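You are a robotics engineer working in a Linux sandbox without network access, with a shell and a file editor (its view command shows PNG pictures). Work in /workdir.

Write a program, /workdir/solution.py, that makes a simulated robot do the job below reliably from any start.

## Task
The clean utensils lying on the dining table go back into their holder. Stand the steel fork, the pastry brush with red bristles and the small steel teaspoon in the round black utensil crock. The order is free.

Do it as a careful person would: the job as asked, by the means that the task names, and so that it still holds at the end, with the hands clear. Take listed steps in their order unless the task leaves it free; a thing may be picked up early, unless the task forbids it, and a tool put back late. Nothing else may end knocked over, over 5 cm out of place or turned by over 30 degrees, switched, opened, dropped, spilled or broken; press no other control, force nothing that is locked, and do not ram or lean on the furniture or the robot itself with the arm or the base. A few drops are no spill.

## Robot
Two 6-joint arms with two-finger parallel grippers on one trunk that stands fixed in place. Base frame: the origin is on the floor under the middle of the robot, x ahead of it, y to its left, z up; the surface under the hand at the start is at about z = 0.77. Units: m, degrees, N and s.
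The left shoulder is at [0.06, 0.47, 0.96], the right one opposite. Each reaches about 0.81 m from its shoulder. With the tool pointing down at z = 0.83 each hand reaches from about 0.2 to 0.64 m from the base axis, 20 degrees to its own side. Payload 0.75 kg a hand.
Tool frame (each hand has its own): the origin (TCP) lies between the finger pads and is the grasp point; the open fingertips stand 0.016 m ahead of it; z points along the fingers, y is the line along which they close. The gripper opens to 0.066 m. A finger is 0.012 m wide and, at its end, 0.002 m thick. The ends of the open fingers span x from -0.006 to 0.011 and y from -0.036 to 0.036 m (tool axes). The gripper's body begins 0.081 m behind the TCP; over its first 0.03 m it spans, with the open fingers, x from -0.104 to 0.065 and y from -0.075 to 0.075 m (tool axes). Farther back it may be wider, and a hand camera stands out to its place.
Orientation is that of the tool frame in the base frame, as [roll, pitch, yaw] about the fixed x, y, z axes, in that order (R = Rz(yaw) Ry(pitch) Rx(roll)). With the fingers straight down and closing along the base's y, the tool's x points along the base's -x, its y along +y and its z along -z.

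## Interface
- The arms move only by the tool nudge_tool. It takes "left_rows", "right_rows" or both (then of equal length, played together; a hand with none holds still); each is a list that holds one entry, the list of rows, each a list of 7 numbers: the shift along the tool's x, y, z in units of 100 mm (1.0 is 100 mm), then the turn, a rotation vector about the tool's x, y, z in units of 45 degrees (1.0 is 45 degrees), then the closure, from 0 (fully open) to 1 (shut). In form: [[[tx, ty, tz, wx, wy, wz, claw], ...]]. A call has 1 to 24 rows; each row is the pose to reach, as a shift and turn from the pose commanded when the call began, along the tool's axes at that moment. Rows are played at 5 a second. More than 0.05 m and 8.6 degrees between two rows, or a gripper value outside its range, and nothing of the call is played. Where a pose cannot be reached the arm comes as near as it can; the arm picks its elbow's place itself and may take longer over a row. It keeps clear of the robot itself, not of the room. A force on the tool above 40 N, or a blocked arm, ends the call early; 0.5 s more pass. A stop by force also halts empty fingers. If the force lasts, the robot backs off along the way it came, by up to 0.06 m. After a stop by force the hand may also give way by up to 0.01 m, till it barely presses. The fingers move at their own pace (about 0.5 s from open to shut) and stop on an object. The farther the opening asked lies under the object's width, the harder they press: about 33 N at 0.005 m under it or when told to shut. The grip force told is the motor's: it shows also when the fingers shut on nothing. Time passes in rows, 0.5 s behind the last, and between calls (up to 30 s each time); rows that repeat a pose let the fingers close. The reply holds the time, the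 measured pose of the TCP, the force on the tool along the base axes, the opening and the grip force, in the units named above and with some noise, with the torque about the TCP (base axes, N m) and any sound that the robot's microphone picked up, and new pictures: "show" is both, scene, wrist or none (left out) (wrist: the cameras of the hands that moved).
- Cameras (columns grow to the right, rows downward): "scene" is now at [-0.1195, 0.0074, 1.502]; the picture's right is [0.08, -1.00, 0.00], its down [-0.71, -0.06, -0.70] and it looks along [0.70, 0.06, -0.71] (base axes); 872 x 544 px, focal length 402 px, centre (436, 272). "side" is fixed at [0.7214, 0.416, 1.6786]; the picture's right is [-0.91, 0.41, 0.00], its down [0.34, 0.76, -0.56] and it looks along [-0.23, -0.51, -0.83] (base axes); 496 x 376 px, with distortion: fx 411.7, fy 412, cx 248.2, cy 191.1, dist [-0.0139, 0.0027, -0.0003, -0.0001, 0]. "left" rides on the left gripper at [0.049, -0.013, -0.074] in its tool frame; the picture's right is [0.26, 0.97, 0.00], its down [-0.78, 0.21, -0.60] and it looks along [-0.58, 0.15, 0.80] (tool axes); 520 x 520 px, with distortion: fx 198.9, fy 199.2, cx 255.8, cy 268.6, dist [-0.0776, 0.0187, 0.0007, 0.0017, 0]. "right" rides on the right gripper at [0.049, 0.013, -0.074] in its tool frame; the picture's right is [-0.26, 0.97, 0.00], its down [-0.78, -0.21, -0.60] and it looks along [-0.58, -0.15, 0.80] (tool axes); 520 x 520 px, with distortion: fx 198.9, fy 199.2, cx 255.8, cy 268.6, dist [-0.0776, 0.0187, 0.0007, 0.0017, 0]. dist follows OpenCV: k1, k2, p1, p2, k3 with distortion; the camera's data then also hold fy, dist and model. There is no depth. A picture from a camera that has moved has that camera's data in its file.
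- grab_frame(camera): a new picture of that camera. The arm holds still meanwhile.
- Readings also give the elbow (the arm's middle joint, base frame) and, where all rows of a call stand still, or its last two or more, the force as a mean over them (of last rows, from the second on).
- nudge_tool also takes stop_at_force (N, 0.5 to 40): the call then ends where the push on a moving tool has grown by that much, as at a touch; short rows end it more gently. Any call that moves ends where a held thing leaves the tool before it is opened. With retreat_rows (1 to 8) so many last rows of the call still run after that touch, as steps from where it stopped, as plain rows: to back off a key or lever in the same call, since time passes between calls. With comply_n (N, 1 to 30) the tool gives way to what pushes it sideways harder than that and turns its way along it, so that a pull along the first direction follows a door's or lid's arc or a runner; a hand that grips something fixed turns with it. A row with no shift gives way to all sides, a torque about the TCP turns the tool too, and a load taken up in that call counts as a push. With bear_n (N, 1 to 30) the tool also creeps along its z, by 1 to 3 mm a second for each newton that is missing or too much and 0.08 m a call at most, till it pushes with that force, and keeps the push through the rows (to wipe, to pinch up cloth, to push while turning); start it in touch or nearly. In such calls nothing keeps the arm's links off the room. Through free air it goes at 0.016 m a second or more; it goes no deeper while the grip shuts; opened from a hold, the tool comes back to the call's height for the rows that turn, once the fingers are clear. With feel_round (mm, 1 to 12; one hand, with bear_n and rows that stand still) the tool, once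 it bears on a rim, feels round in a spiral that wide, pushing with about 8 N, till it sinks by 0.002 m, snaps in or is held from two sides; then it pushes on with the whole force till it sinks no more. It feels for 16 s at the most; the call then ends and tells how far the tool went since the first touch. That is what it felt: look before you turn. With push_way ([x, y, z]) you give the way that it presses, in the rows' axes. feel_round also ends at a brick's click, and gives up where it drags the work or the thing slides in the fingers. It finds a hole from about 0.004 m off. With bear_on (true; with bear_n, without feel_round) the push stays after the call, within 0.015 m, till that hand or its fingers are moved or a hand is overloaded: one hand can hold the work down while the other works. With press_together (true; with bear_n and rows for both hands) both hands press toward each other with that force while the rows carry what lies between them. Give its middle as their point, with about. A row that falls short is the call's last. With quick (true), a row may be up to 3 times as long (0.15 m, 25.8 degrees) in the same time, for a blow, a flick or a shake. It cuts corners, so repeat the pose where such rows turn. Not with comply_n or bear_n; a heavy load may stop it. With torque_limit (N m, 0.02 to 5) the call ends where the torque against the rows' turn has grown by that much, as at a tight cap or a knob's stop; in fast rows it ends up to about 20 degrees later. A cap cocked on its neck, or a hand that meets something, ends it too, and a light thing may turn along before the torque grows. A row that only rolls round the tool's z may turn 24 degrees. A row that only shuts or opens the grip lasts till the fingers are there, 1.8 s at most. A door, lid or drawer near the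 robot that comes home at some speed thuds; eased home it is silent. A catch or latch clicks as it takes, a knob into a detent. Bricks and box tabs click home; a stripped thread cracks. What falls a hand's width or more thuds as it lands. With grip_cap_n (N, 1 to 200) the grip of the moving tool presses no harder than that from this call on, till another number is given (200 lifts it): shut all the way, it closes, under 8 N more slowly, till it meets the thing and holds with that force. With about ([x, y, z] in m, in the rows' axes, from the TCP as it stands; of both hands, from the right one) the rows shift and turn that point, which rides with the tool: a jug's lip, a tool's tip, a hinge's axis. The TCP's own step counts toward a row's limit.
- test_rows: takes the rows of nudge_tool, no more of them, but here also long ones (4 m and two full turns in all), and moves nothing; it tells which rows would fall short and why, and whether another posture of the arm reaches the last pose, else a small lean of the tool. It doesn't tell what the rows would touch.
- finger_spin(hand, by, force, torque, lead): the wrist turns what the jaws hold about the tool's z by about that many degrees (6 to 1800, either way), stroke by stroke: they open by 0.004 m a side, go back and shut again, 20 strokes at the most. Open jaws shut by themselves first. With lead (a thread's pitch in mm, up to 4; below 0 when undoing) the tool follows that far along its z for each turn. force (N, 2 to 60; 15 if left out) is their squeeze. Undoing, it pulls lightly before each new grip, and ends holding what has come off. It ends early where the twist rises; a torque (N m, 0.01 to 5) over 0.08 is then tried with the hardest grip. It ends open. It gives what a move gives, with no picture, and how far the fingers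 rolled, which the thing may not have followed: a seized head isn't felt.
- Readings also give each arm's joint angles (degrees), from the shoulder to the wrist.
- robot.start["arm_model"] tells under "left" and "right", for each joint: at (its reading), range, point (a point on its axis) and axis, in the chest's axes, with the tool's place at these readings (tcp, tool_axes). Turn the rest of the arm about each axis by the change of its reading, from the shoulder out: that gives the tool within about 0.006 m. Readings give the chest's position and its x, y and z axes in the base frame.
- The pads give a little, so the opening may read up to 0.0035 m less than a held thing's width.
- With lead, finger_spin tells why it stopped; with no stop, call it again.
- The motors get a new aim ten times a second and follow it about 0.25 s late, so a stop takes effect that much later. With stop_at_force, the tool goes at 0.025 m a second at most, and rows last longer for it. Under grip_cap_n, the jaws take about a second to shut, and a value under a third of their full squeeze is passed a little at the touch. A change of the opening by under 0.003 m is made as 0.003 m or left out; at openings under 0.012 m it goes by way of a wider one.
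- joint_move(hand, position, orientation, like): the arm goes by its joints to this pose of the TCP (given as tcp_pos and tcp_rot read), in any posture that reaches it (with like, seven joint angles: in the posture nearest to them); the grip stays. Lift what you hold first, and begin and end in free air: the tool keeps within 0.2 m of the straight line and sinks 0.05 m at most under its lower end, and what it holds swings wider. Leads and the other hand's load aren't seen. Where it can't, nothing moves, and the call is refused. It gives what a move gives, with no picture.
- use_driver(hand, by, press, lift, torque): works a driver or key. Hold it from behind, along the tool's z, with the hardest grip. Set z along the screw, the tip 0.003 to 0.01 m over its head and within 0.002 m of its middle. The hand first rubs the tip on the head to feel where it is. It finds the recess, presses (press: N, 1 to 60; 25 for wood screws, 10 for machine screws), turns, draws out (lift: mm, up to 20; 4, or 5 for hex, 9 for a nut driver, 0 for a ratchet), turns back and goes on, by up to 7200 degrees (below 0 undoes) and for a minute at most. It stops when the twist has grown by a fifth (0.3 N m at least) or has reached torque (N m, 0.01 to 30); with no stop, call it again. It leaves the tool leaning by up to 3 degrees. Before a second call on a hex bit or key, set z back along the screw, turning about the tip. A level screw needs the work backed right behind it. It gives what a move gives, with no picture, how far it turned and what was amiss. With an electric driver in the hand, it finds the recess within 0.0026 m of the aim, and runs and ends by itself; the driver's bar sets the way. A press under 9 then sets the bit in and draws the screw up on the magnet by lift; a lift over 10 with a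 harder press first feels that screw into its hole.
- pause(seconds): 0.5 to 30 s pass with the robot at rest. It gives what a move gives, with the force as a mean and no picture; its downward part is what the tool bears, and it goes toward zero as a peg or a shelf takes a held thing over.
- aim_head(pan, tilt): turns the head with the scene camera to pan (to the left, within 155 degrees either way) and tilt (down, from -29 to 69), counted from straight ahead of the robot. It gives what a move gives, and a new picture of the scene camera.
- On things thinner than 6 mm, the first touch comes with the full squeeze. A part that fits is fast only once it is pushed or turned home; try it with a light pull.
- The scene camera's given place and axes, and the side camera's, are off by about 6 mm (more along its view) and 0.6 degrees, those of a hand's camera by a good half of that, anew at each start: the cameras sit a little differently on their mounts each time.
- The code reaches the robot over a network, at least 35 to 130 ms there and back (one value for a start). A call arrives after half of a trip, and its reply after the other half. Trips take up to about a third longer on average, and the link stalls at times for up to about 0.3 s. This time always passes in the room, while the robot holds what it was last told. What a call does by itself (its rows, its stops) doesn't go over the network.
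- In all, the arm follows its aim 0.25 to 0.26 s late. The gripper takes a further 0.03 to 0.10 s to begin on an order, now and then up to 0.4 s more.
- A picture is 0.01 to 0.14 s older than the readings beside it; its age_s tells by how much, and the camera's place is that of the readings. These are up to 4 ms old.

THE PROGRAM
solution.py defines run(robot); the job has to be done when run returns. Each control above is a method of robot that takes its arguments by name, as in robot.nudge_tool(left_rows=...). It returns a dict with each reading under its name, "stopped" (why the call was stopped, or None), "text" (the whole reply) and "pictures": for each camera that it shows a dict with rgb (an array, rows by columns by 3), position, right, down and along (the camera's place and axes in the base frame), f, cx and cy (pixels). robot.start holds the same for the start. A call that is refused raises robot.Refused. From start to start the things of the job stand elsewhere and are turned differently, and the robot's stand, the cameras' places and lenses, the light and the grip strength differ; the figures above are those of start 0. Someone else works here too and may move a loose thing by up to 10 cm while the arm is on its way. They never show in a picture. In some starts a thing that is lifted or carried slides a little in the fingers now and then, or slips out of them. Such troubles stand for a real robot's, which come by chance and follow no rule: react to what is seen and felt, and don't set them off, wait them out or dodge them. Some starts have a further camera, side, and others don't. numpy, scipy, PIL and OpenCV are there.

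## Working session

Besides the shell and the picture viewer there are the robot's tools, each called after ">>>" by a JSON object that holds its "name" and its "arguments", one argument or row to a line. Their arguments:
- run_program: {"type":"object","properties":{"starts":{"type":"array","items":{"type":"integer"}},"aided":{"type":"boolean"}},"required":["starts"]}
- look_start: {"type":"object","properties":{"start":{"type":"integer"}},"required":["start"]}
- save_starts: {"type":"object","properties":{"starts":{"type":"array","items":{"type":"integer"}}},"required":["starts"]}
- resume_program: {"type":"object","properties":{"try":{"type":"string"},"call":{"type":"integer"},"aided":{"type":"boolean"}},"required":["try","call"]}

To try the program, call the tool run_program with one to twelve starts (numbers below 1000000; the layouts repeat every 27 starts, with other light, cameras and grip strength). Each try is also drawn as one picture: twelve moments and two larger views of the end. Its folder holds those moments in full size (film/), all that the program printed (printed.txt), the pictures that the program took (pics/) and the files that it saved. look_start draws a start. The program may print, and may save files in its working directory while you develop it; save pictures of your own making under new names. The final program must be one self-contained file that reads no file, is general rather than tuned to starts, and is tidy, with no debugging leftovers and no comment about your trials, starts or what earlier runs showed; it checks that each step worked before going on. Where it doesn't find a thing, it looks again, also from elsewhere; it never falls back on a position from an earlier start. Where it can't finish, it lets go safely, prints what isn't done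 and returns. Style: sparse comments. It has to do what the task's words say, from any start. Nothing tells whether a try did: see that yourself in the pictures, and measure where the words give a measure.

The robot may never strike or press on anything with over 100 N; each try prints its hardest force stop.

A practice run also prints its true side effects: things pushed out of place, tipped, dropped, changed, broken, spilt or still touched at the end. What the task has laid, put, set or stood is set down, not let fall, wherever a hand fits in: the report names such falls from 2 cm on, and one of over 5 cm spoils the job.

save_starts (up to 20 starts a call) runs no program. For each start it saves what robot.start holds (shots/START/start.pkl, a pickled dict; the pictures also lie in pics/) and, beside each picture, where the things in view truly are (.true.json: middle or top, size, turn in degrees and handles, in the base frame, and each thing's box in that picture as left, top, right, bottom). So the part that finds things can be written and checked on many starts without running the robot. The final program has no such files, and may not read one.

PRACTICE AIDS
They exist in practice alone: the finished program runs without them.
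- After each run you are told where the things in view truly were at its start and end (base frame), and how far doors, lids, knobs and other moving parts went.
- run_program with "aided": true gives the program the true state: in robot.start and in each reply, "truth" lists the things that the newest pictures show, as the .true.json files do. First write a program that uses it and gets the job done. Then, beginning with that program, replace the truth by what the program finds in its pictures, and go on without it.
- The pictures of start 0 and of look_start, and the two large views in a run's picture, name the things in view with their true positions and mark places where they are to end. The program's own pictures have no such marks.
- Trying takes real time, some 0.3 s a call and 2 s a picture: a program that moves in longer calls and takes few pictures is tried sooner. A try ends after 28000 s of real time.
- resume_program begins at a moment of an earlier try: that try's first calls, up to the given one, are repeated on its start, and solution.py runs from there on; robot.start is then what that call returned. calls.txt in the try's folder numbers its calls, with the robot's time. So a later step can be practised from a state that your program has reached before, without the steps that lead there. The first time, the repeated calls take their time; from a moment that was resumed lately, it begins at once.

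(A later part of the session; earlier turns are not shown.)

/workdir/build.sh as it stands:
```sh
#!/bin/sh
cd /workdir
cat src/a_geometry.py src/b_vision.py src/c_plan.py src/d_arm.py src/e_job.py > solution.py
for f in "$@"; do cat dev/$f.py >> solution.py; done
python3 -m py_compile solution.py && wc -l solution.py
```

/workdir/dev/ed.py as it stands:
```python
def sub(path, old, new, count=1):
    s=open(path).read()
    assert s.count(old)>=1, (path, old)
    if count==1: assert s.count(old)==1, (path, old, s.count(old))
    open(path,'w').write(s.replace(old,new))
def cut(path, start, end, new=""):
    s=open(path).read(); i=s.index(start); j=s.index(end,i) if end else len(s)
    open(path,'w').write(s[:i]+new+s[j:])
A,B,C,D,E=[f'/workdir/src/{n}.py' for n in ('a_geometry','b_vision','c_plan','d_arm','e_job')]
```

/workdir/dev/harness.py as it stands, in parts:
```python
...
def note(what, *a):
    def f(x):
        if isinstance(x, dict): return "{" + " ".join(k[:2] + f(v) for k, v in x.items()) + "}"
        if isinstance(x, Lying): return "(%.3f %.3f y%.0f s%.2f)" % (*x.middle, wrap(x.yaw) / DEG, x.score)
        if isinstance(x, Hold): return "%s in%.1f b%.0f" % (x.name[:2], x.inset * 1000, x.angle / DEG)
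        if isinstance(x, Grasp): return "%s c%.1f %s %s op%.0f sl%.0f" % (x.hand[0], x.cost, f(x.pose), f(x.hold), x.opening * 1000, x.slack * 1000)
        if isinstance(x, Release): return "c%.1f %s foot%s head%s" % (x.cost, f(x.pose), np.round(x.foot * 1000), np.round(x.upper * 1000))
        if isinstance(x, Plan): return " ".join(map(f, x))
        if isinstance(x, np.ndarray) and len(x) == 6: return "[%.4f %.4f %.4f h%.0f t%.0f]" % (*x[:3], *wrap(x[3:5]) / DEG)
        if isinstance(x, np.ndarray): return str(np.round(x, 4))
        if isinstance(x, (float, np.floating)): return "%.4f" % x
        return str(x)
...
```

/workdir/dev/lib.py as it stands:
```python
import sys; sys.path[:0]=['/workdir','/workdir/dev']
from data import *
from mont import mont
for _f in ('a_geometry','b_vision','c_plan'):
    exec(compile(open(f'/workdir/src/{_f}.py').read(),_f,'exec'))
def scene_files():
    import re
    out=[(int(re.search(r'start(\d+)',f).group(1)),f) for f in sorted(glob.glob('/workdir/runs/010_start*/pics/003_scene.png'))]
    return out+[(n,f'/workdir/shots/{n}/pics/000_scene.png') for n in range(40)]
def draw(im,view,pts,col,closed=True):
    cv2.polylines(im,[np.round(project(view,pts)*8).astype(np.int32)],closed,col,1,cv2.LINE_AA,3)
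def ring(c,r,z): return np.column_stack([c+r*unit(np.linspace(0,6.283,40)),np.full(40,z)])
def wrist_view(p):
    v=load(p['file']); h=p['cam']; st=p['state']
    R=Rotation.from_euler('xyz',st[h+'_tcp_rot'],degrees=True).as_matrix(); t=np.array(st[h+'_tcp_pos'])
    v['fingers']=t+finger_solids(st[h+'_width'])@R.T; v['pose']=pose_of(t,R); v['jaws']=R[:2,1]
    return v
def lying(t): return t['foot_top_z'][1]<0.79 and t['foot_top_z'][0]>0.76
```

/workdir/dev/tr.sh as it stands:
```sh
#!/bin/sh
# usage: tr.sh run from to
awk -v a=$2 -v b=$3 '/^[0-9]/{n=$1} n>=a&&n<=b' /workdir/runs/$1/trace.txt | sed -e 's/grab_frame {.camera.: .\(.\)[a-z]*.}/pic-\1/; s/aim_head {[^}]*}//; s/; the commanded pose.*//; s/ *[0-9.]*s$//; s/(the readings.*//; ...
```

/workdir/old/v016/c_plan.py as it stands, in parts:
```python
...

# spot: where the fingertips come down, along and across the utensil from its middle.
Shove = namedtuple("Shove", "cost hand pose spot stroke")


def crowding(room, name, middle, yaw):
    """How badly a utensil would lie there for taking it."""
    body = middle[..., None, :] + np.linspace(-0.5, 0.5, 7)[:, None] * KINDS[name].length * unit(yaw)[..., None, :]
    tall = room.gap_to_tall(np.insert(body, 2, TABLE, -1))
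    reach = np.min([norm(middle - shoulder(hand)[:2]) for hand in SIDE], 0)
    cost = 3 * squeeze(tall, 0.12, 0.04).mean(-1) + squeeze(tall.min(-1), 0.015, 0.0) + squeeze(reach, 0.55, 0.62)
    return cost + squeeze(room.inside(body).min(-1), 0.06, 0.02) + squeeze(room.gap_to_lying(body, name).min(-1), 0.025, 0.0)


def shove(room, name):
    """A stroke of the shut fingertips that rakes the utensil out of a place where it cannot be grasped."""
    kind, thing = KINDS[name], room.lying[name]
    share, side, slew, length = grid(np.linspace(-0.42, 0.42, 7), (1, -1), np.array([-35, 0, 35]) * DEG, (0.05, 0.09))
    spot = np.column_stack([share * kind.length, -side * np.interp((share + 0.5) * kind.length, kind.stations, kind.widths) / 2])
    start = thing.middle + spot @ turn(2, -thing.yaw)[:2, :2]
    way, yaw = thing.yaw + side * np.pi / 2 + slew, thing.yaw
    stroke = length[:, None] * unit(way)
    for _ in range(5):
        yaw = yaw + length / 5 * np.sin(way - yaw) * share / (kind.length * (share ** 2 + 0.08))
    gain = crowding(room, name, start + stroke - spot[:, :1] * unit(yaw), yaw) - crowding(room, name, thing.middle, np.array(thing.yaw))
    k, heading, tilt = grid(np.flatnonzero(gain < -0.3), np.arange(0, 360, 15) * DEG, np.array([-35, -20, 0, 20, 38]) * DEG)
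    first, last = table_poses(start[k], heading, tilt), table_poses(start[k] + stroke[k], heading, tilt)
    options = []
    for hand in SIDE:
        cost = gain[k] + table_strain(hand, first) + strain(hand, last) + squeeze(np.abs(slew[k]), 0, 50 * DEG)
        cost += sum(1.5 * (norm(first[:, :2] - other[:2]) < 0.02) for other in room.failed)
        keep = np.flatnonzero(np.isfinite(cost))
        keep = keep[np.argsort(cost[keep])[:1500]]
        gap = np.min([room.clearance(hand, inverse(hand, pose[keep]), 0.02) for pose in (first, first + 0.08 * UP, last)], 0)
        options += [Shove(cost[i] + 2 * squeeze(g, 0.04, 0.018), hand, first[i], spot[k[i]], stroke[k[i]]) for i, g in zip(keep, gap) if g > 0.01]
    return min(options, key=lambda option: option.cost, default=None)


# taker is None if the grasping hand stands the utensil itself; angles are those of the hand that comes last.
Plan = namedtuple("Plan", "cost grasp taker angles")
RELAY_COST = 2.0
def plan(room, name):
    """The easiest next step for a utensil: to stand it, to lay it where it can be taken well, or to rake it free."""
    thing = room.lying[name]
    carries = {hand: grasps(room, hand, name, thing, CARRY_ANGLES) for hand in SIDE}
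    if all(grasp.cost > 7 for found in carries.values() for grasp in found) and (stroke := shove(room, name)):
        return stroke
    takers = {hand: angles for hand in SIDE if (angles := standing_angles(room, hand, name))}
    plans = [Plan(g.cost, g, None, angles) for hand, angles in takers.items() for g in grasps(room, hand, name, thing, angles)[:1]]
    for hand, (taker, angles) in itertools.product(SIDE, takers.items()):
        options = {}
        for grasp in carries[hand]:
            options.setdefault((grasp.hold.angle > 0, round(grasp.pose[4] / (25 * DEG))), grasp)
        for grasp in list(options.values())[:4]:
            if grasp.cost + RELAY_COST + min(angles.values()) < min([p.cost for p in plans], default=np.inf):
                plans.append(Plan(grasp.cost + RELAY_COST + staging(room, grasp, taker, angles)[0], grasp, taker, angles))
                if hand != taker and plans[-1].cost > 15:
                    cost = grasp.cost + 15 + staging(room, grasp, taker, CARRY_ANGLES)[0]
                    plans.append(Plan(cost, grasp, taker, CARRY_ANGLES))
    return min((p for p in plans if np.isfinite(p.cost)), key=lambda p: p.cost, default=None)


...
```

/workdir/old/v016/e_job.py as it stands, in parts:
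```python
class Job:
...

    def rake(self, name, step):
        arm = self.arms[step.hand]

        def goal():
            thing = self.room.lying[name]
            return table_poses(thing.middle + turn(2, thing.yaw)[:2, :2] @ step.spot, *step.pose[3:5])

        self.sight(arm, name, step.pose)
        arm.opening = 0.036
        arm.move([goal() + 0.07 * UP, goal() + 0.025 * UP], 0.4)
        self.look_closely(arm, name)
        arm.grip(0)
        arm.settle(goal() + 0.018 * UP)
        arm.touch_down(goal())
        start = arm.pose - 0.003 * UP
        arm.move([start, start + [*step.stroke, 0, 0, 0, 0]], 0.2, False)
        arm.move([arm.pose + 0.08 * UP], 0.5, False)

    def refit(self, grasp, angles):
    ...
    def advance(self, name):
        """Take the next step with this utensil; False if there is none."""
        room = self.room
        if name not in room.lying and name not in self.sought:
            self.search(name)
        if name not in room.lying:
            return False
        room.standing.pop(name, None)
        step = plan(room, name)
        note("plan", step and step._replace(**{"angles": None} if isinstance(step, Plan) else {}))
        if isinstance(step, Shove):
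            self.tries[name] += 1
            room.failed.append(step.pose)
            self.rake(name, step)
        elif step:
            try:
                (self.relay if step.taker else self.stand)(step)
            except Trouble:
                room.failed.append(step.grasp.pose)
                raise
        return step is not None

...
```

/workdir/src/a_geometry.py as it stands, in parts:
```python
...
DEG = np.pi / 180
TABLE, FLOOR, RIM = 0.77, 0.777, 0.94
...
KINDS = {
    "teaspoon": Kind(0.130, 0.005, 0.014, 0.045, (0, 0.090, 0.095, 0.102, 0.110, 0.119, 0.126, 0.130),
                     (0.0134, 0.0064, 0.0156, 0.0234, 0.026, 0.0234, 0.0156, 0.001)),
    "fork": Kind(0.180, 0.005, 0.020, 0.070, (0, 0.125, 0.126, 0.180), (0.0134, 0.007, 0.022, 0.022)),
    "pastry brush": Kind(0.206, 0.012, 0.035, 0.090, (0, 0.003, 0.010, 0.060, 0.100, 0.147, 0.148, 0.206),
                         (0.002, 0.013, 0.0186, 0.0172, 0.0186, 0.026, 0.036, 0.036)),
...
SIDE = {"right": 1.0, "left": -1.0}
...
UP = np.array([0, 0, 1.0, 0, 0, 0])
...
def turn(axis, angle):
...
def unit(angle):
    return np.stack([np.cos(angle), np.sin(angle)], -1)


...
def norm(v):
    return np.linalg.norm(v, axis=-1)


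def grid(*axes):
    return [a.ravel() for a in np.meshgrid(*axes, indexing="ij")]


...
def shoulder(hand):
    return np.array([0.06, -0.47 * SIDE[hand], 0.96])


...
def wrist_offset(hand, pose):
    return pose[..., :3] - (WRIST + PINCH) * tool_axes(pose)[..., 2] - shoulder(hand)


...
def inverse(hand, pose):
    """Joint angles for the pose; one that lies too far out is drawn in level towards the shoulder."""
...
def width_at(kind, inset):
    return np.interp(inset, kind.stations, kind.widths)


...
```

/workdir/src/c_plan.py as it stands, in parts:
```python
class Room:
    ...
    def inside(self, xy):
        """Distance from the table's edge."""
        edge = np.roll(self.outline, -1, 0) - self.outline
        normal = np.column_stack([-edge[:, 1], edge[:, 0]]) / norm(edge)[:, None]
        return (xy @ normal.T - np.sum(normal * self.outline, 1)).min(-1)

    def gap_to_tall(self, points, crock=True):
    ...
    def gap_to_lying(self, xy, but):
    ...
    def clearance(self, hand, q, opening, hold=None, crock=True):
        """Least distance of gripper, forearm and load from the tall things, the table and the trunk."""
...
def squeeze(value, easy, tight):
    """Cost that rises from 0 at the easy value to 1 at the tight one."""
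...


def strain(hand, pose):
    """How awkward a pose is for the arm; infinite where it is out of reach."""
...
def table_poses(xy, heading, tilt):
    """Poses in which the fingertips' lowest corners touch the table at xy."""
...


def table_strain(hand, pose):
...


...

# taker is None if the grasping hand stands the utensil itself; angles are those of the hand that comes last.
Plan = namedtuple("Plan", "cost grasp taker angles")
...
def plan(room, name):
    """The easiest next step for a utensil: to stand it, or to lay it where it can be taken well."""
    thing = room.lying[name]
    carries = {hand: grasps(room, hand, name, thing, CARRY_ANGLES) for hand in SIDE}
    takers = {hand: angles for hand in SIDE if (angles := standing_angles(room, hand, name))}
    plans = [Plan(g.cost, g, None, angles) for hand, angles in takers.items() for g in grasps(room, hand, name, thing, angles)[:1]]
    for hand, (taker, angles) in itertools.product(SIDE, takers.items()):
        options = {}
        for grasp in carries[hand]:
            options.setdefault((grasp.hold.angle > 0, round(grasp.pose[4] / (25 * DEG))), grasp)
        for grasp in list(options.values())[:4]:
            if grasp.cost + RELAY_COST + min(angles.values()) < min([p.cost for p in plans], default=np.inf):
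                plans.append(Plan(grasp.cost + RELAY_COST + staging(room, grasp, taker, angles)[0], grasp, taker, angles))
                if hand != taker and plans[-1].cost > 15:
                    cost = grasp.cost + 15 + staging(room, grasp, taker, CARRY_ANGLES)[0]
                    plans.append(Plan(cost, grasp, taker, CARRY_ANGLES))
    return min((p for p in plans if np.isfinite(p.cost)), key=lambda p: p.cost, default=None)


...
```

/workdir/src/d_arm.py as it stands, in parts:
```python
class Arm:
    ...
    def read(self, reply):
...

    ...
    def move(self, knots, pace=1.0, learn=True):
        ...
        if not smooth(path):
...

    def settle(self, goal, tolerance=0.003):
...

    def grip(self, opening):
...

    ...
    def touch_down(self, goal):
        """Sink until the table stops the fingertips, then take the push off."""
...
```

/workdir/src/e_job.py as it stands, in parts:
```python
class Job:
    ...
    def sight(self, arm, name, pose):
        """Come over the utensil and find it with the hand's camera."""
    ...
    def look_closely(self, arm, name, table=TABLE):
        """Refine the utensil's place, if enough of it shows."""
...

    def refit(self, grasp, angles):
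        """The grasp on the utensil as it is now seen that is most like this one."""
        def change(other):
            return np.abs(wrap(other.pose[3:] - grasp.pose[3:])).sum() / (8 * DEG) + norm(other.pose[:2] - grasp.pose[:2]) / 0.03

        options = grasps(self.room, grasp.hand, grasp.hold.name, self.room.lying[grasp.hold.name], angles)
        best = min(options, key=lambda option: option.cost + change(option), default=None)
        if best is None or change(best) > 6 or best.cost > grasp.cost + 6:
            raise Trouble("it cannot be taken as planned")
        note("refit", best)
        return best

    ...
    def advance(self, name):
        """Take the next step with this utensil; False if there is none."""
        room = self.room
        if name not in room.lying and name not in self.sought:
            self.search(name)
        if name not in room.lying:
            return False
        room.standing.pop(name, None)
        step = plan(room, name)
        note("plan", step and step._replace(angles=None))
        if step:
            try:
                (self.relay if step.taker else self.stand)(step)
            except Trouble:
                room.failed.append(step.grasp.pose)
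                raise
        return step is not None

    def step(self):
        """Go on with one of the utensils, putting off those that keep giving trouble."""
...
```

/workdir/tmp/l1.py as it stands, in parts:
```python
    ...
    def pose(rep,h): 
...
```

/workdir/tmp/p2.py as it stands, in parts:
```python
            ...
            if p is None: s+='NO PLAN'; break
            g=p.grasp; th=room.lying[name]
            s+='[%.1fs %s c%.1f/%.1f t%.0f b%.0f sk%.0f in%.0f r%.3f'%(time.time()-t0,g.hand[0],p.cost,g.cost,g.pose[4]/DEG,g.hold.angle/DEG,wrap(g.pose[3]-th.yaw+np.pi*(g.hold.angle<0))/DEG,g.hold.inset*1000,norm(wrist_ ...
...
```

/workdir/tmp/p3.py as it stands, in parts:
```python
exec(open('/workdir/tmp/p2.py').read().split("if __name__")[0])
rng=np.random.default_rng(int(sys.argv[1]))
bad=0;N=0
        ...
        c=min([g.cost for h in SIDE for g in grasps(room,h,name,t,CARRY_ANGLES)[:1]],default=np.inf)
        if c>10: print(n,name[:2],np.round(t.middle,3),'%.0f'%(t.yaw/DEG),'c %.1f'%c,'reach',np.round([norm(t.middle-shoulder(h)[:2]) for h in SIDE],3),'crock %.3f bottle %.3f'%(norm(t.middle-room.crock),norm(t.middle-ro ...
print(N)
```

```bash
cd /workdir && dev/tr.sh 023_start206 0 125 | grep -v "touch_down l\|clear_hands"
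```

```text
1 _exp>survey te [0.767, 0.374, 0.772] y71 z[0.77, 0.775]
# survey [ 0.6635 -0.1425] {te(0.753 0.363 y67 s0.50) fo(0.470 -0.001 y68 s0.57) pa(0.476 0.137 y173 s0.56)} 0.6833
2 _exp>sight>travel l t38 r22 [0.7563 0.3608 0.8668] h-9 t37.8 l0.1 F35 w0.0660 g0 miss [-0.1 -1.4 1.6] 
3 _exp>sight>look pic-l te [0.767, 0.374, 0.772] y71 z[0.77, 0.775]
# sight (0.761 0.372 y71 s0.51)
4 _exp>move l t42 r8 [0.7647 0.3701 0.8099] h-8 t38.4 l0.2 F10 w0.0660 g0 miss [ 0.9 -1.7 4.7] 
5 _exp>look_closely>look pic-l te [0.767, 0.374, 0.772] y71 z[0.77, 0.775]
# closely (0.759 0.375 y73 s0.45)
6 _exp>grip l t43 r3 [0.7632 0.3710 0.8044] h-8 t37.8 l-0.2 F26 w0.0000 g23
7 _exp>settle>move l t45 r3 [0.7634 0.3752 0.7921] h-8 t37.5 l0.0 F15 w0.0000 g24 miss [-1.8 0.6 -1.2] 
8 _exp>touch_down>move l t46 r4 [0.7649 0.3764 0.7779] h-8 t37.8 l-0.2 F31 w0.0000 g24 miss [-0.3 1.8 -0.3] 
# above -0.0063
14 _exp>look pic-l te [0.767, 0.374, 0.772] y71 z[0.77, 0.775]
15 _exp>move l t55 r13 [0.7508 0.3798 0.7684] h-7 t38.9 l-0.2 F32 w0.0000 g23 miss [3.4 0.8 5.4] 
16 _exp>look pic-l te [0.769, 0.374, 0.772] y71 z[0.77, 0.775]
17 _exp>move l t57 r8 [0.7505 0.3813 0.8461] h-7 t38.7 l-0.3 F9 w0.0000 g24 miss [-0.3 1.5 -2.3] 
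20 _exp>survey te [0.769, 0.374, 0.772] y71 z[0.77, 0.775]
# survey [ 0.666 -0.143] {te(0.756 0.364 y67 s0.51) fo(0.470 -0.000 y68 s0.57) pa(0.476 0.137 y173 s0.56)} 0.6829
21 _exp>sight>travel l t72 r21 [0.7467 0.3407 0.8640] h-10 t37.7 l0.1 F32 w0.0660 g0 miss [-1.8 1.1 -1.2] 
22 _exp>sight>look pic-l te [0.769, 0.374, 0.772] y71 z[0.77, 0.775]
# sight (0.762 0.373 y71 s0.50)
23 _exp>move l t75 r8 [0.7559 0.3462 0.8054] h-10 t38.0 l-0.0 F8 w0.0660 g0 miss [-0.8 -1.5 0.1] 
24 _exp>look_closely>look pic-l te [0.769, 0.374, 0.772] y71 z[0.77, 0.775]
# closely (0.759 0.374 y73 s0.44)
25 _exp>grip l t77 r3 [0.7553 0.3465 0.8034] h-10 t38.0 l0.1 F6 w0.0000 g24
26 _exp>settle>move l t78 r5 [0.7664 0.3453 0.7923] h-10 t37.8 l-0.2 F26 w0.0000 g24 miss [-1.6 -1.4 -0.9] 
27 _exp>touch_down>move l t80 r4 [0.7689 0.3449 0.7805] h-10 t38.3 l-0.4 F18 w0.0000 g24 miss [ 0.9 -1.7 2.2] 
# above -0.0038
32 _exp>look pic-l te [0.77, 0.374, 0.772] y72 z[0.77, 0.775]
33 _exp>move l t89 r20 [0.7340 0.3518 0.7711] h-10 t39.7 l-0.8 F28 w0.0000 g24 miss [ 3.5 -0.8 5.7] 
34 _exp>look pic-l te [0.745, 0.377, 0.772] y57 z[0.77, 0.775]
35 _exp>move l t91 r8 [0.7341 0.3528 0.8498] h-9 t39.6 l-0.6 F9 w0.0000 g24 miss [ 0.1 1. -1.3] 
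38 _exp>survey te [0.745, 0.378, 0.772] y56 z[0.77, 0.775]
# survey [ 0.665 -0.1425] {te(0.730 0.365 y53 s0.52) fo(0.470 -0.000 y68 s0.56) pa(0.476 0.137 y173 s0.57)} 0.6815
39 _exp>sight>travel l t106 r22 [0.7619 0.4045 0.8643] h-5 t37.5 l-0.0 F32 w0.0660 g0 miss [-0.6 -0.3 -1. ] 
40 _exp>sight>look pic-l te [0.745, 0.378, 0.772] y56 z[0.77, 0.775]
# sight (0.739 0.374 y57 s0.47)
41 _exp>move l t109 r7 [0.7695 0.4153 0.8077] h-5 t38.3 l0.1 F9 w0.0660 g0 miss [ 0.3 -0.2 2.4] 
42 _exp>look_closely>look pic-l te [0.745, 0.378, 0.772] y56 z[0.77, 0.775]
# closely (0.742 0.374 y56 s0.41)
43 _exp>grip l t110 r3 [0.7684 0.4153 0.8036] h-5 t38.1 l-0.2 F11 w0.0000 g25
44 _exp>settle>move l t112 r3 [0.7710 0.4158 0.7924] h-4 t37.8 l0.0 F34 w0.0000 g25 miss [-1.9 0.7 -0.8] 
45 _exp>touch_down>move l t113 r4 [0.7731 0.4174 0.7787] h-4 t38.1 l0.1 F26 w0.0000 g24 miss [0.3 2.3 0.4] 
# above -0.0015
50 _exp>look pic-l te [0.747, 0.378, 0.772] y56 z[0.77, 0.775]
51 _exp>move l t121 r16 [0.7479 0.4202 0.7735] h-4 t39.6 l0.0 F29 w0.0000 g26 miss [2.3 0.7 5.7] 
52 _exp>look pic-l te [0.727, 0.379, 0.773] y64 z[0.77, 0.775]
53 _exp>move l t123 r8 [0.7474 0.4206 0.8520] h-4 t39.6 l-0.3 F9 w0.0000 g25 miss [-0.5 0.4 -1.5] 
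56 _exp>survey te [0.727, 0.379, 0.772] y64 z[0.77, 0.775]
# survey [ 0.665 -0.1425] {te(0.712 0.365 y62 s0.51) fo(0.470 0.000 y68 s0.57) pa(0.476 0.137 y172 s0.56)} 0.6843
57 _exp>sight>travel l t138 r20 [0.7140 0.3655 0.8655] h-9 t37.9 l0.1 F22 w0.0660 g0 miss [-1.1 0.6 0.2] 
58 _exp>sight>look pic-l te [0.727, 0.379, 0.772] y64 z[0.77, 0.775]
# sight (0.721 0.376 y65 s0.51)
59 _exp>move l t141 r8 [0.7238 0.3750 0.8060] h-8 t38.3 l-0.0 F8 w0.0660 g0 miss [-0.1 -1. 0.7] 
60 _exp>look_closely>look pic-l te [0.727, 0.379, 0.772] y64 z[0.77, 0.775]
# closely (0.719 0.379 y66 s0.44)
61 _exp>grip l t143 r3 [0.7235 0.3760 0.8045] h-8 t38.1 l0.1 F6 w0.0000 g25
62 _exp>settle>move l t144 r4 [0.7354 0.3771 0.7929] h-8 t37.8 l-0.2 F26 w0.0000 g25 miss [-0.8 0.3 -0.3] 
63 _exp>touch_down>move l t146 r4 [0.7362 0.3788 0.7796] h-8 t37.9 l-0.0 F19 w0.0000 g25 miss [0. 2. 1.3] 
# above -0.0035
68 _exp>look pic-l te [0.729, 0.378, 0.772] y64 z[0.77, 0.775]
69 _exp>move l t154 r16 [0.7003 0.3856 0.7714] h-7 t39.3 l-0.1 F25 w0.0000 g25 miss [1.2 1.1 2.6] 
70 _exp>look pic-l te [0.695, 0.384, 0.772] y63 z[0.77, 0.775]
71 _exp>move l t156 r8 [0.6994 0.3864 0.8491] h-7 t39.0 l-0.2 F9 w0.0000 g25 miss [-0.9 0.8 -2.2] 
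74 _exp>survey te [0.694, 0.384, 0.772] y63 z[0.77, 0.775]
# survey [ 0.665 -0.1425] {te(0.681 0.372 y60 s0.52) fo(0.470 0.000 y68 s0.56) pa(0.477 0.137 y173 s0.56)} 0.6789
```

```bash
cd /workdir && python3 - <<'E'
exec(open('/workdir/dev/ed.py').read())
sub(C,'# taker is None','''# spot: where the fingertips come down, along and across the utensil from its middle.
Rake = namedtuple("Rake", "cost hand pose spot stroke")


def crowding(room, name, middle, yaw):
    """How badly a utensil would lie there for taking it."""
    body = middle[..., None, :] + np.linspace(-0.5, 0.5, 7)[:, None] * KINDS[name].length * unit(yaw)[..., None, :]
    tall = room.gap_to_tall(np.insert(body, 2, TABLE, -1))
    reach = np.min([norm(middle - shoulder(hand)[:2]) for hand in SIDE], 0)
    cost = 3 * squeeze(tall, 0.12, 0.04).mean(-1) + squeeze(tall.min(-1), 0.015, 0.0) + squeeze(reach, 0.55, 0.62)
    return cost + squeeze(room.inside(body).min(-1), 0.06, 0.02) + squeeze(room.gap_to_lying(body, name).min(-1), 0.025, 0.0)


def raking(room, name):
    """A stroke of the shut fingertips, from behind or on top of the utensil, out of a place where it is hard to grasp."""
    kind, thing = KINDS[name], room.lying[name]
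    share, side, slew, length, lead = grid(np.linspace(-0.42, 0.42, 7), (1, -1), np.array([-35, 0, 35]) * DEG, (0.06, 0.1), (0, 0.013))
    spot = np.column_stack([share * kind.length, -side * (width_at(kind, (share + 0.5) * kind.length) / 2 + lead)])
    start = thing.middle + spot @ turn(2, -thing.yaw)[:2, :2]
    way, yaw = thing.yaw + side * np.pi / 2 + slew, thing.yaw
    stroke = length[:, None] * unit(way)
    for _ in range(5):
        yaw = yaw + (length - lead) / 5 * np.sin(way - yaw) * share / (kind.length * (share ** 2 + 0.08))
    gain = crowding(room, name, start + stroke - spot[:, :1] * unit(yaw), yaw) - crowding(room, name, thing.middle, np.array(thing.yaw))
    k, heading, tilt = grid(np.flatnonzero(gain < -0.3), np.arange(0, 360, 15) * DEG, np.array([-35, -20, 0, 20, 38]) * DEG)
    first, last = table_poses(start[k], heading, tilt), table_poses(start[k] + stroke[k], heading, tilt)
    options = []
    for hand in SIDE:
        cost = gain[k] + table_strain(hand, first) + strain(hand, last) + squeeze(np.abs(slew[k]), 0, 50 * DEG) + 3 * (lead[k] == 0)
        cost += sum(1.5 * (norm(first[:, :2] - other[:2]) < 0.02) for other in room.failed)
        keep = np.flatnonzero(np.isfinite(cost))
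        keep = keep[np.argsort(cost[keep])[:2000]]
        gap = np.min([room.clearance(hand, inverse(hand, pose[keep]), 0.02) for pose in (first, first + 0.08 * UP, last)], 0)
        cost[keep] += 2 * squeeze(gap, 0.04, 0.018)
        options += [Rake(cost[i], hand, first[i], spot[k[i]], stroke[k[i]]) for i in keep[gap > 0.01]]
    return min(options, key=lambda option: option.cost, default=None)


# taker is None''')
sub(C,'''to stand it, or to lay it where it can be taken well."""''','''to stand it, to lay it where it can be taken well, or to rake it free."""''')
sub(C,'''    takers = {hand: angles''','''    easiest = min((found[0].cost for found in carries.values() if found), default=np.inf)
    if easiest > 7 and (rake := raking(room, name)) and rake.cost < easiest - 5:
        return rake
    takers = {hand: angles''')
sub(E,'    def refit(','''    def rake(self, name, step):
        arm = self.arms[step.hand]

        def goal():
            thing = self.room.lying[name]
            return table_poses(thing.middle + turn(2, thing.yaw)[:2, :2] @ step.spot, *step.pose[3:5])

        self.sight(arm, name, step.pose)
        arm.move([goal() + 0.07 * UP, goal() + 0.03 * UP], 0.4)
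        self.look_closely(arm, name)
        arm.grip(0)
        arm.settle(goal() + 0.018 * UP)
        arm.touch_down(goal())
        start = arm.pose - 0.005 * UP
        arm.move([start, start + [*step.stroke, 0, 0, 0, 0]], 0.2, False)
        arm.move([arm.pose + 0.08 * UP], 0.5, False)

    def refit(''')
sub(E,'''        if step:
''','''        if isinstance(step, Rake):
            self.tries[name] += 1
            room.failed.append(step.pose)
            self.rake(name, step)
        elif step:
''')
sub(E,'''step and step._replace(angles=None))''','''step and step._replace(**{"angles": None} if isinstance(step, Plan) else {}))''')
sub('dev/harness.py','isinstance(x, Plan)','isinstance(x, (Plan, Rake))')
sub('tmp/p2.py','            g=p.grasp','''            if isinstance(p,Rake):
                th=room.lying[name]; room.lying[name]=th._replace(middle=th.middle+p.stroke); s+='[rake] '; continue
            g=p.grasp''')
sub('tmp/p3.py',"if c>10: print(n,","if c>7: r=raking(room,name); print(n,'rake',r and '%s c%.1f lat%.0f r%.3f'%(r.hand[0],r.cost,abs(r.spot[1])*1e3,norm(wrist_offset(r.hand,r.pose))),")
E
./build.sh harness; python3 tmp/p3.py 1 > tmp/pa.txt & python3 tmp/p3.py 2 > tmp/pb.txt; wait; cat tmp/pa.txt tmp/pb.txt; python3 tmp/p2.py 17 24 12 2 5| cut -c1-150
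```

```text
1248 solution.py
1 rake l c-0.6 lat31 r0.529 pa [0.67  0.087] -160 c 7.6 reach [0.826 0.72 ] crock 0.346 bottle 0.115
1 rake r c-3.5 lat31 r0.563 pa [ 0.684 -0.007] -182 c inf reach [0.777 0.786] crock 0.251 bottle 0.101
1 rake l c-3.0 lat31 r0.545 pa [0.682 0.061] -172 c 8.6 reach [0.817 0.744] crock 0.319 bottle 0.095
3 rake r c6.1 lat4 r0.591 fo [ 0.659 -0.111] -141 c 12.0 reach [0.699 0.835] crock 0.153 bottle 0.222
6 rake l c2.2 lat19 r0.590 te [0.736 0.185] -76 c 8.0 reach [0.941 0.733] crock 0.443 bottle 0.189
8 rake l c0.4 lat22 r0.570 pa [0.593 0.002] -104 c 11.8 reach [0.712 0.71 ] crock 0.125 bottle 0.210
10 rake r c5.3 lat4 r0.541 fo [ 0.515 -0.117] 33 c inf reach [0.576 0.743] crock 0.116 bottle 0.232
11 rake r c1.5 lat24 r0.563 fo [ 0.486 -0.07 ] 166 c inf reach [0.584 0.688] crock 0.082 bottle 0.212
11 rake None fo [ 0.509 -0.069] 170 c inf reach [0.602 0.702] crock 0.094 bottle 0.193
13 rake None pa [0.685 0.068] -140 c inf reach [0.825 0.743] crock 0.345 bottle 0.110
17 rake None te [0.785 0.267] 66 c inf reach [1.034 0.753] crock 0.422 bottle 0.124
18 rake l c-0.7 lat24 r0.517 fo [0.581 0.029] 170 c 10.0 reach [0.721 0.683] crock 0.090 bottle 0.246
20 rake l c1.1 lat24 r0.568 fo [ 0.651 -0.012] -181 c 9.0 reach [0.747 0.763] crock 0.159 bottle 0.211
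22 rake l c7.9 lat4 r0.590 fo [ 0.518 -0.072] 30 c inf reach [0.607 0.71 ] crock 0.117 bottle 0.316
24 rake None fo [0.724 0.028] 102 c inf reach [0.83  0.798] crock 0.197 bottle 0.120
24 rake None fo [0.729 0.114] 97 c inf reach [0.888 0.757] crock 0.284 bottle 0.044
24 rake l c0.4 lat17 r0.580 fo [0.677 0.16 ] 65 c 11.4 reach [0.882 0.691] crock 0.331 bottle 0.089
243
0 rake r c1.4 lat24 r0.521 fo [ 0.665 -0.187] -83 c inf reach [0.668 0.893] crock 0.084 bottle 0.243
1 rake l c-1.1 lat31 r0.543 pa [0.673 0.065] -161 c inf reach [0.814 0.735] crock 0.324 bottle 0.104
5 rake l c-0.4 lat16 r0.576 te [0.729 0.32 ] -115 c 8.3 reach [1.035 0.686] crock 0.533 bottle 0.127
5 rake l c0.6 lat18 r0.583 te [0.741 0.39 ] -91 c 10.0 reach [1.097 0.686] crock 0.604 bottle 0.195
8 rake l c0.1 lat22 r0.573 pa [0.604 0.031] -106 c 14.9 reach [0.74  0.699] crock 0.139 bottle 0.190
11 rake l c5.5 lat11 r0.527 fo [ 0.512 -0.045] 172 c 10.7 reach [0.621 0.685] crock 0.116 bottle 0.176
11 rake None fo [ 0.532 -0.054] 178 c inf reach [0.629 0.705] crock 0.120 bottle 0.166
12 rake l c3.3 lat6 r0.585 te [0.767 0.307] 51 c 11.4 reach [1.051 0.726] crock 0.394 bottle 0.109
14 rake r c0.6 lat17 r0.543 fo [ 0.527 -0.215] 42 c inf reach [0.532 0.829] crock 0.123 bottle 0.274
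14 rake None fo [ 0.682 -0.193] 18 c inf reach [0.681 0.909] crock 0.161 bottle 0.135
17 rake l c1.3 lat19 r0.584 te [0.764 0.349] 51 c 7.0 reach [1.081 0.715] crock 0.496 bottle 0.209
17 rake None te [0.786 0.302] 59 c inf reach [1.059 0.745] crock 0.455 bottle 0.159
18 rake l c2.5 lat24 r0.511 fo [0.605 0.049] 183 c 11.3 reach [0.752 0.689] crock 0.114 bottle 0.216
18 rake l c3.1 lat4 r0.585 fo [0.611 0.054] 194 c inf reach [0.761 0.69 ] crock 0.122 bottle 0.208
22 rake l c1.2 lat31 r0.547 pa [0.674 0.088] -137 c inf reach [0.83  0.723] crock 0.330 bottle 0.118
24 rake l c0.1 lat17 r0.586 fo [0.696 0.159] 90 c 8.6 reach [0.894 0.708] crock 0.328 bottle 0.070
24 rake None fo [0.671 0.029] 87 c inf reach [0.789 0.754] crock 0.202 bottle 0.145
243
== 17 r 0.685
  te [rake] [0.7s l c7.5/0.2 t-15 b-75 sk0 in45 r0.566 ->(0.42 0.06 45)] [0.2s r c3.4/3.4 t25 b65 sk0 in14 r0.500] rel c3.2 wall-17 th-49 lam16 off12 
  fo [0.7s r c1.2/1.2 t20 b70 sk0 in20 r0.504] rel c1.1 wall44 th-57 lam13 off22 fall9 reach0.559 q[ 48  33 121] 0.5s
  pa [1.2s l c3.7/0.0 t-5 b-85 sk0 in90 r0.553 ->(0.47 0.11 60)] [0.7s r c1.5/1.5 t25 b65 sk0 in35 r0.555] rel c1.2 wall164 th-74 lam-9 off26 fall8 re
== 24 r 0.718
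  te [0.9s l c8.3/0.0 t-10 b-80 sk0 in45 r0.557 ->(0.44 0.04 0)] [0.2s r c5.5/5.5 t30 b60 sk0 in14 r0.558] rel c5.1 wall-145 th-76 lam-16 off20 fall66
  fo [rake] [0.8s l c5.8/1.5 t-25 b115 sk20 in95 r0.565 ->(0.46 -0.03 105)] [0.5s r c1.4/1.4 t-25 b-65 sk0 in20 r0.530] rel c1.3 wall129 th74 lam9 off
  pa [1.4s l c4.1/0.0 t-5 b95 sk0 in90 r0.556 ->(0.43 0.07 60)] [0.5s r c1.8/1.8 t10 b80 sk0 in35 r0.550] rel c1.8 wall3 th-71 lam9 off22 fall6 reach0
== 12 r 0.691
  te [1.4s l c12.7/4.6 t35 b55 sk-30 in45 r0.581 ->(0.50 0.05 15)] [0.2s r c3.9/3.9 t30 b60 sk0 in14 r0.559] rel c3.5 wall17 th-48 lam12 off12 fall33 
  fo [0.6s l c3.0/3.0 t-10 b-80 sk0 in20 r0.572] rel c2.5 wall-135 th89 lam9 off26 fall30 reach0.560 q[-114   43  122] 0.2s
  pa [0.7s l c2.4/2.4 t15 b75 sk0 in35 r0.380] rel c2.1 wall165 th-84 lam-9 off26 fall16 reach0.556 q[101  48  67] 0.3s
== 2 r 0.752
  te [1.0s l c7.6/0.0 t-10 b-80 sk0 in45 r0.545 ->(0.45 0.12 60)] [0.1s r c5.5/5.5 t30 b60 sk0 in14 r0.552] rel c5.1 wall149 th-76 lam-16 off20 fall66
  fo [0.8s r c3.8/0.2 t-25 b115 sk0 in70 r0.560 ->(0.47 -0.13 120)] [0.3s r c1.4/1.4 t-25 b-65 sk0 in20 r0.533] rel c1.3 wall-137 th74 lam9 off26 fall
  pa [0.9s l c11.4/5.7 t35 b55 sk-30 in58 r0.587 ->(0.51 0.00 0)] [0.4s r c2.5/2.5 t-25 b-65 sk0 in35 r0.553] rel c2.3 wall130 th74 lam9 off26 fall8 r
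== 5 r 0.601
  te [1.5s l c7.0/1.9 t-30 b120 sk-20 in45 r0.572 ->(0.49 0.11 60)] [0.3s r c1.9/1.9 t35 b55 sk0 in14 r0.556] rel c1.1 wall-39 th-39 lam16 off20 fall3
  fo [1.2s l c8.2/4.1 t35 b-125 sk-30 in95 r0.575 ->(0.50 0.05 75)] [0.8s r c0.9/0.9 t20 b70 sk0 in20 r0.558] rel c0.8 wall83 th-57 lam13 off22 fall9 
  pa [1.7s l c3.6/0.0 t-20 b-70 sk0 in90 r0.478 ->(0.40 0.14 75)] [1.1s r c1.4/1.4 t20 b70 sk0 in35 r0.564] rel c1.2 wall-83 th-61 lam9 off26 fall4 re
```

```bash
cd /workdir && python3 - <<'E'
exec(open('/workdir/dev/ed.py').read())
cut(C,'    share, side, slew, length, lead =','    stroke = length','''    share, way, length, behind = grid(np.linspace(-0.42, 0.42, 7), np.arange(0, 360, 30) * DEG, (0.06, 0.1), (0, 1))
    width = width_at(kind, (share + 0.5) * kind.length)
    spot = np.column_stack([share * kind.length, -behind * np.sign(np.sin(way)) * (width / 2 + 0.013)])
    doubt = np.where(behind, squeeze(np.abs(np.cos(way)), 0.2, 0.6) + 99 * (np.abs(np.cos(way)) > 0.7), 1.5 + 2.5 * (width < 0.018))
    start = thing.middle + spot @ turn(2, -thing.yaw)[:2, :2]
    way, yaw = thing.yaw + way, thing.yaw
''')
sub(C,'(length - lead) / 5','length / 6')
sub(C,'np.flatnonzero(gain < -0.3)','np.flatnonzero((gain < -0.3) & (doubt < 9))')
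sub(C,''' + squeeze(np.abs(slew[k]), 0, 50 * DEG) + 3 * (lead[k] == 0)''',''' + doubt[k]''')
sub(C,'''np.where(behind, squeeze(np.abs(np.cos(way)), 0.2, 0.6) + 99 * (np.abs(np.cos(way)) > 0.7), 1.5''','''np.where(behind, squeeze(np.abs(np.cos(way)), 0.4, 0.5), 1.5''')
E
./build.sh harness; python3 tmp/p3.py 1 > tmp/pa.txt & python3 tmp/p3.py 2 > tmp/pb.txt; wait; cat tmp/pa.txt tmp/pb.txt
```

```text
1250 solution.py
1 rake l c-1.6 lat0 r0.555 pa [0.67  0.087] -160 c 7.6 reach [0.826 0.72 ] crock 0.346 bottle 0.115
1 rake r c-2.8 lat0 r0.583 pa [ 0.684 -0.007] -182 c inf reach [0.777 0.786] crock 0.251 bottle 0.101
1 rake l c-3.9 lat0 r0.566 pa [0.682 0.061] -172 c 8.6 reach [0.817 0.744] crock 0.319 bottle 0.095
3 rake r c0.7 lat0 r0.566 fo [ 0.659 -0.111] -141 c 12.0 reach [0.699 0.835] crock 0.153 bottle 0.222
6 rake l c2.2 lat19 r0.590 te [0.736 0.185] -76 c 8.0 reach [0.941 0.733] crock 0.443 bottle 0.189
8 rake r c-1.6 lat0 r0.552 pa [0.593 0.002] -104 c 11.8 reach [0.712 0.71 ] crock 0.125 bottle 0.210
10 rake None fo [ 0.515 -0.117] 33 c inf reach [0.576 0.743] crock 0.116 bottle 0.232
11 rake r c2.5 lat24 r0.563 fo [ 0.486 -0.07 ] 166 c inf reach [0.584 0.688] crock 0.082 bottle 0.212
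11 rake None fo [ 0.509 -0.069] 170 c inf reach [0.602 0.702] crock 0.094 bottle 0.193
13 rake None pa [0.685 0.068] -140 c inf reach [0.825 0.743] crock 0.345 bottle 0.110
17 rake None te [0.785 0.267] 66 c inf reach [1.034 0.753] crock 0.422 bottle 0.124
18 rake l c-2.0 lat0 r0.543 fo [0.581 0.029] 170 c 10.0 reach [0.721 0.683] crock 0.090 bottle 0.246
20 rake l c-0.2 lat0 r0.580 fo [ 0.651 -0.012] -181 c 9.0 reach [0.747 0.763] crock 0.159 bottle 0.211
22 rake l c6.1 lat0 r0.592 fo [ 0.518 -0.072] 30 c inf reach [0.607 0.71 ] crock 0.117 bottle 0.316
24 rake None fo [0.724 0.028] 102 c inf reach [0.83  0.798] crock 0.197 bottle 0.120
24 rake l c0.3 lat0 r0.589 fo [0.729 0.114] 97 c inf reach [0.888 0.757] crock 0.284 bottle 0.044
24 rake l c0.3 lat0 r0.574 fo [0.677 0.16 ] 65 c 11.4 reach [0.882 0.691] crock 0.331 bottle 0.089
243
0 rake r c-1.1 lat0 r0.544 fo [ 0.665 -0.187] -83 c inf reach [0.668 0.893] crock 0.084 bottle 0.243
1 rake l c-2.3 lat0 r0.571 pa [0.673 0.065] -161 c inf reach [0.814 0.735] crock 0.324 bottle 0.104
5 rake l c-0.4 lat16 r0.576 te [0.729 0.32 ] -115 c 8.3 reach [1.035 0.686] crock 0.533 bottle 0.127
5 rake l c0.6 lat18 r0.583 te [0.741 0.39 ] -91 c 10.0 reach [1.097 0.686] crock 0.604 bottle 0.195
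8 rake l c-1.0 lat0 r0.559 pa [0.604 0.031] -106 c 14.9 reach [0.74  0.699] crock 0.139 bottle 0.190
11 rake l c2.0 lat0 r0.538 fo [ 0.512 -0.045] 172 c 10.7 reach [0.621 0.685] crock 0.116 bottle 0.176
11 rake l c4.3 lat0 r0.564 fo [ 0.532 -0.054] 178 c inf reach [0.629 0.705] crock 0.120 bottle 0.166
12 rake l c2.9 lat0 r0.582 te [0.767 0.307] 51 c 11.4 reach [1.051 0.726] crock 0.394 bottle 0.109
14 rake r c0.6 lat17 r0.543 fo [ 0.527 -0.215] 42 c inf reach [0.532 0.829] crock 0.123 bottle 0.274
14 rake None fo [ 0.682 -0.193] 18 c inf reach [0.681 0.909] crock 0.161 bottle 0.135
17 rake l c1.3 lat19 r0.584 te [0.764 0.349] 51 c 7.0 reach [1.081 0.715] crock 0.496 bottle 0.209
17 rake None te [0.786 0.302] 59 c inf reach [1.059 0.745] crock 0.455 bottle 0.159
18 rake l c-1.1 lat0 r0.556 fo [0.605 0.049] 183 c 11.3 reach [0.752 0.689] crock 0.114 bottle 0.216
18 rake l c-0.1 lat0 r0.548 fo [0.611 0.054] 194 c inf reach [0.761 0.69 ] crock 0.122 bottle 0.208
22 rake l c0.9 lat0 r0.579 pa [0.674 0.088] -137 c inf reach [0.83  0.723] crock 0.330 bottle 0.118
24 rake l c-1.3 lat0 r0.564 fo [0.696 0.159] 90 c 8.6 reach [0.894 0.708] crock 0.328 bottle 0.070
24 rake l c0.8 lat0 r0.587 fo [0.671 0.029] 87 c inf reach [0.789 0.754] crock 0.202 bottle 0.145
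243
```

>>> {"name": "run_program", "arguments": {
  "starts": [240,233,224,228,218,221,226,227],
  "aided": true
}}

```text
start 240: the program ran to its end; ended at 449 s after 211 calls; force stops 0; side effects: none; picture: runs/024_start240/film.png
truly, at the start (base frame, m): teaspoon middle [0.533, 0.252, 0.772], turned -152.0 degrees; utensil crock middle [0.712, -0.169, 0.855], turned -20.0 degrees; pastry brush middle [0.488, 0.123, 0.776], turned -4.0 degrees; fork middle [0.649, 0.084, 0.772], turned 73.0 degrees
truly, at the end (base frame, m): teaspoon middle [0.673, -0.186, 0.835], turned 51.0 degrees; utensil crock middle [0.712, -0.169, 0.855], turned -20.0 degrees; pastry brush middle [0.676, -0.142, 0.875], turned -2.0 degrees; fork middle [0.714, -0.213, 0.861], turned 60.0 degrees
fork: stopped in row 10 (left hand): the held thing left the tool
fork: stopped in row 7 (right hand): the held thing left the tool
The teaspoon, the fork and the pastry brush stand in the crock.

start 233: the program ran to its end; ended at 329 s after 154 calls; force stops 0; side effects: none; picture: runs/024_start233/film.png
truly, at the start (base frame, m): teaspoon middle [0.708, 0.308, 0.772], turned 71.0 degrees; utensil crock middle [0.657, -0.135, 0.855], turned 13.0 degrees; pastry brush middle [0.476, 0.15, 0.776], turned 172.0 degrees; fork middle [0.473, 0.013, 0.772], turned 67.0 degrees
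truly, at the end (base frame, m): teaspoon middle [0.699, -0.112, 0.838], turned -128.0 degrees; utensil crock middle [0.657, -0.135, 0.855], turned 13.0 degrees; pastry brush middle [0.612, -0.152, 0.875], turned 0.0 degrees; fork middle [0.668, -0.096, 0.861], turned -130.0 degrees
The teaspoon, the fork and the pastry brush stand in the crock.

start 224: the program ran to its end; ended at 197 s after 94 calls; force stops 0; side effects: none; picture: runs/024_start224/film.png
truly, at the start (base frame, m): teaspoon middle [0.579, 0.228, 0.772], turned -16.0 degrees; utensil crock middle [0.69, -0.077, 0.855], turned -67.0 degrees; pastry brush middle [0.551, 0.075, 0.776], turned -96.0 degrees; fork middle [0.457, -0.088, 0.772], turned 97.0 degrees
truly, at the end (base frame, m): teaspoon middle [0.691, -0.068, 0.803], turned -180.0 degrees; utensil crock middle [0.69, -0.077, 0.855], turned -67.0 degrees; pastry brush middle [0.654, -0.045, 0.898], turned -16.0 degrees; fork middle [0.684, -0.122, 0.86], turned 28.0 degrees
The teaspoon, the fork and the pastry brush stand in the crock.

start 228: the program ran to its end; ended at 243 s after 114 calls; force stops 0; side effects: none; picture: runs/024_start228/film.png
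truly, at the start (base frame, m): teaspoon middle [0.686, 0.251, 0.772], turned 55.0 degrees; utensil crock middle [0.613, -0.056, 0.855], turned 168.0 degrees; pastry brush middle [0.49, 0.214, 0.776], turned -27.0 degrees; fork middle [0.41, 0.118, 0.772], turned -176.0 degrees
truly, at the end (base frame, m): teaspoon middle [0.649, -0.041, 0.836], turned -157.0 degrees; utensil crock middle [0.613, -0.056, 0.855], turned 168.0 degrees; pastry brush middle [0.574, -0.055, 0.872], turned -23.0 degrees; fork middle [0.573, -0.028, 0.863], turned -55.0 degrees
The teaspoon, the fork and the pastry brush stand in the crock.

start 218: the program ran to its end; ended at 608 s after 297 calls; force stops 0; side effects: none; picture: runs/024_start218/film.png
truly, at the start (base frame, m): teaspoon middle [0.43, 0.147, 0.772], turned 123.0 degrees; utensil crock middle [0.772, -0.229, 0.855], turned 94.0 degrees; pastry brush middle [0.622, 0.093, 0.776], turned 38.0 degrees; fork middle [0.503, -0.083, 0.772], turned 159.0 degrees
truly, at the end (base frame, m): teaspoon middle [0.763, -0.279, 0.838], turned 128.0 degrees; utensil crock middle [0.772, -0.229, 0.855], turned 94.0 degrees; pastry brush middle [0.773, -0.257, 0.869], turned 55.0 degrees; fork middle [0.728, -0.224, 0.86], turned 33.0 degrees
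teaspoon: stopped in row 7 (left hand): the held thing left the tool
teaspoon: stopped in row 16 (right hand): the held thing left the tool
teaspoon: stopped in row 7 (right hand): the held thing left the tool
fork: stopped in row 8 (right hand): the held thing left the tool
fork: stopped in row 12 (right hand): the held thing left the tool
pastry brush: stopped in row 8 (right hand): the held thing left the tool
pastry brush: stopped in row 9 (right hand): the held thing left the tool
The teaspoon, the fork and the pastry brush stand in the crock.

start 221: the program ran to its end; ended at 500 s after 235 calls; force stops 1, the hardest at 40 N; side effects: none; picture: runs/024_start221/film.png
truly, at the start (base frame, m): teaspoon middle [0.657, 0.367, 0.772], turned -102.0 degrees; utensil crock middle [0.595, -0.196, 0.855], turned 104.0 degrees; pastry brush middle [0.434, 0.228, 0.776], turned 75.0 degrees; fork middle [0.639, 0.117, 0.772], turned -152.0 degrees
truly, at the end (base frame, m): teaspoon middle [0.603, -0.152, 0.838], turned -96.0 degrees; utensil crock middle [0.595, -0.196, 0.855], turned 104.0 degrees; pastry brush middle [0.571, -0.161, 0.875], turned -84.0 degrees; fork middle [0.609, -0.243, 0.863], turned 147.0 degrees
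fork: stopped in row 4 (left hand): the held thing left the tool
fork: stopped in row 12 (left hand): the held thing left the tool
fork: stopped in row 8 (left hand): the held thing left the tool
The teaspoon, the fork and the pastry brush stand in the crock.

start 226: the program ran to its end; ended at 321 s after 157 calls; force stops 0; side effects: none; picture: runs/024_start226/film.png
truly, at the start (base frame, m): teaspoon middle [0.479, 0.272, 0.772], turned 56.0 degrees; utensil crock middle [0.529, -0.232, 0.855], turned -12.0 degrees; pastry brush middle [0.558, 0.084, 0.776], turned 64.0 degrees; fork middle [0.437, -0.064, 0.772], turned 10.0 degrees
truly, at the end (base frame, m): teaspoon middle [0.558, -0.283, 0.838], turned 150.0 degrees; utensil crock middle [0.535, -0.235, 0.855], turned -17.0 degrees; pastry brush middle [0.505, -0.256, 0.872], turned 75.0 degrees; fork middle [0.529, -0.191, 0.864], turned -81.0 degrees
teaspoon: stopped in row 7 (left hand): the held thing left the tool
teaspoon: stopped in row 1 (left hand): the held thing left the tool
pastry brush: stopped in row 9 (right hand): the held thing left the tool
The teaspoon, the fork and the pastry brush stand in the crock.

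start 227: the program ran to its end; ended at 447 s after 208 calls; force stops 0; side effects: none; picture: runs/024_start227/film.png
truly, at the start (base frame, m): teaspoon middle [0.409, 0.139, 0.772], turned -172.0 degrees; utensil crock middle [0.457, -0.147, 0.855], turned -90.0 degrees; pastry brush middle [0.442, 0.055, 0.776], turned -2.0 degrees; fork middle [0.46, -0.017, 0.772], turned 177.0 degrees
truly, at the end (base frame, m): teaspoon middle [0.433, -0.11, 0.837], turned -54.0 degrees; utensil crock middle [0.457, -0.147, 0.855], turned -90.0 degrees; pastry brush middle [0.464, -0.192, 0.875], turned 109.0 degrees; fork middle [0.476, -0.107, 0.862], turned -94.0 degrees
teaspoon: it is no longer there
fork: the fingers missed it
fork: the fingers missed it
The teaspoon, the fork and the pastry brush stand in the crock.
```

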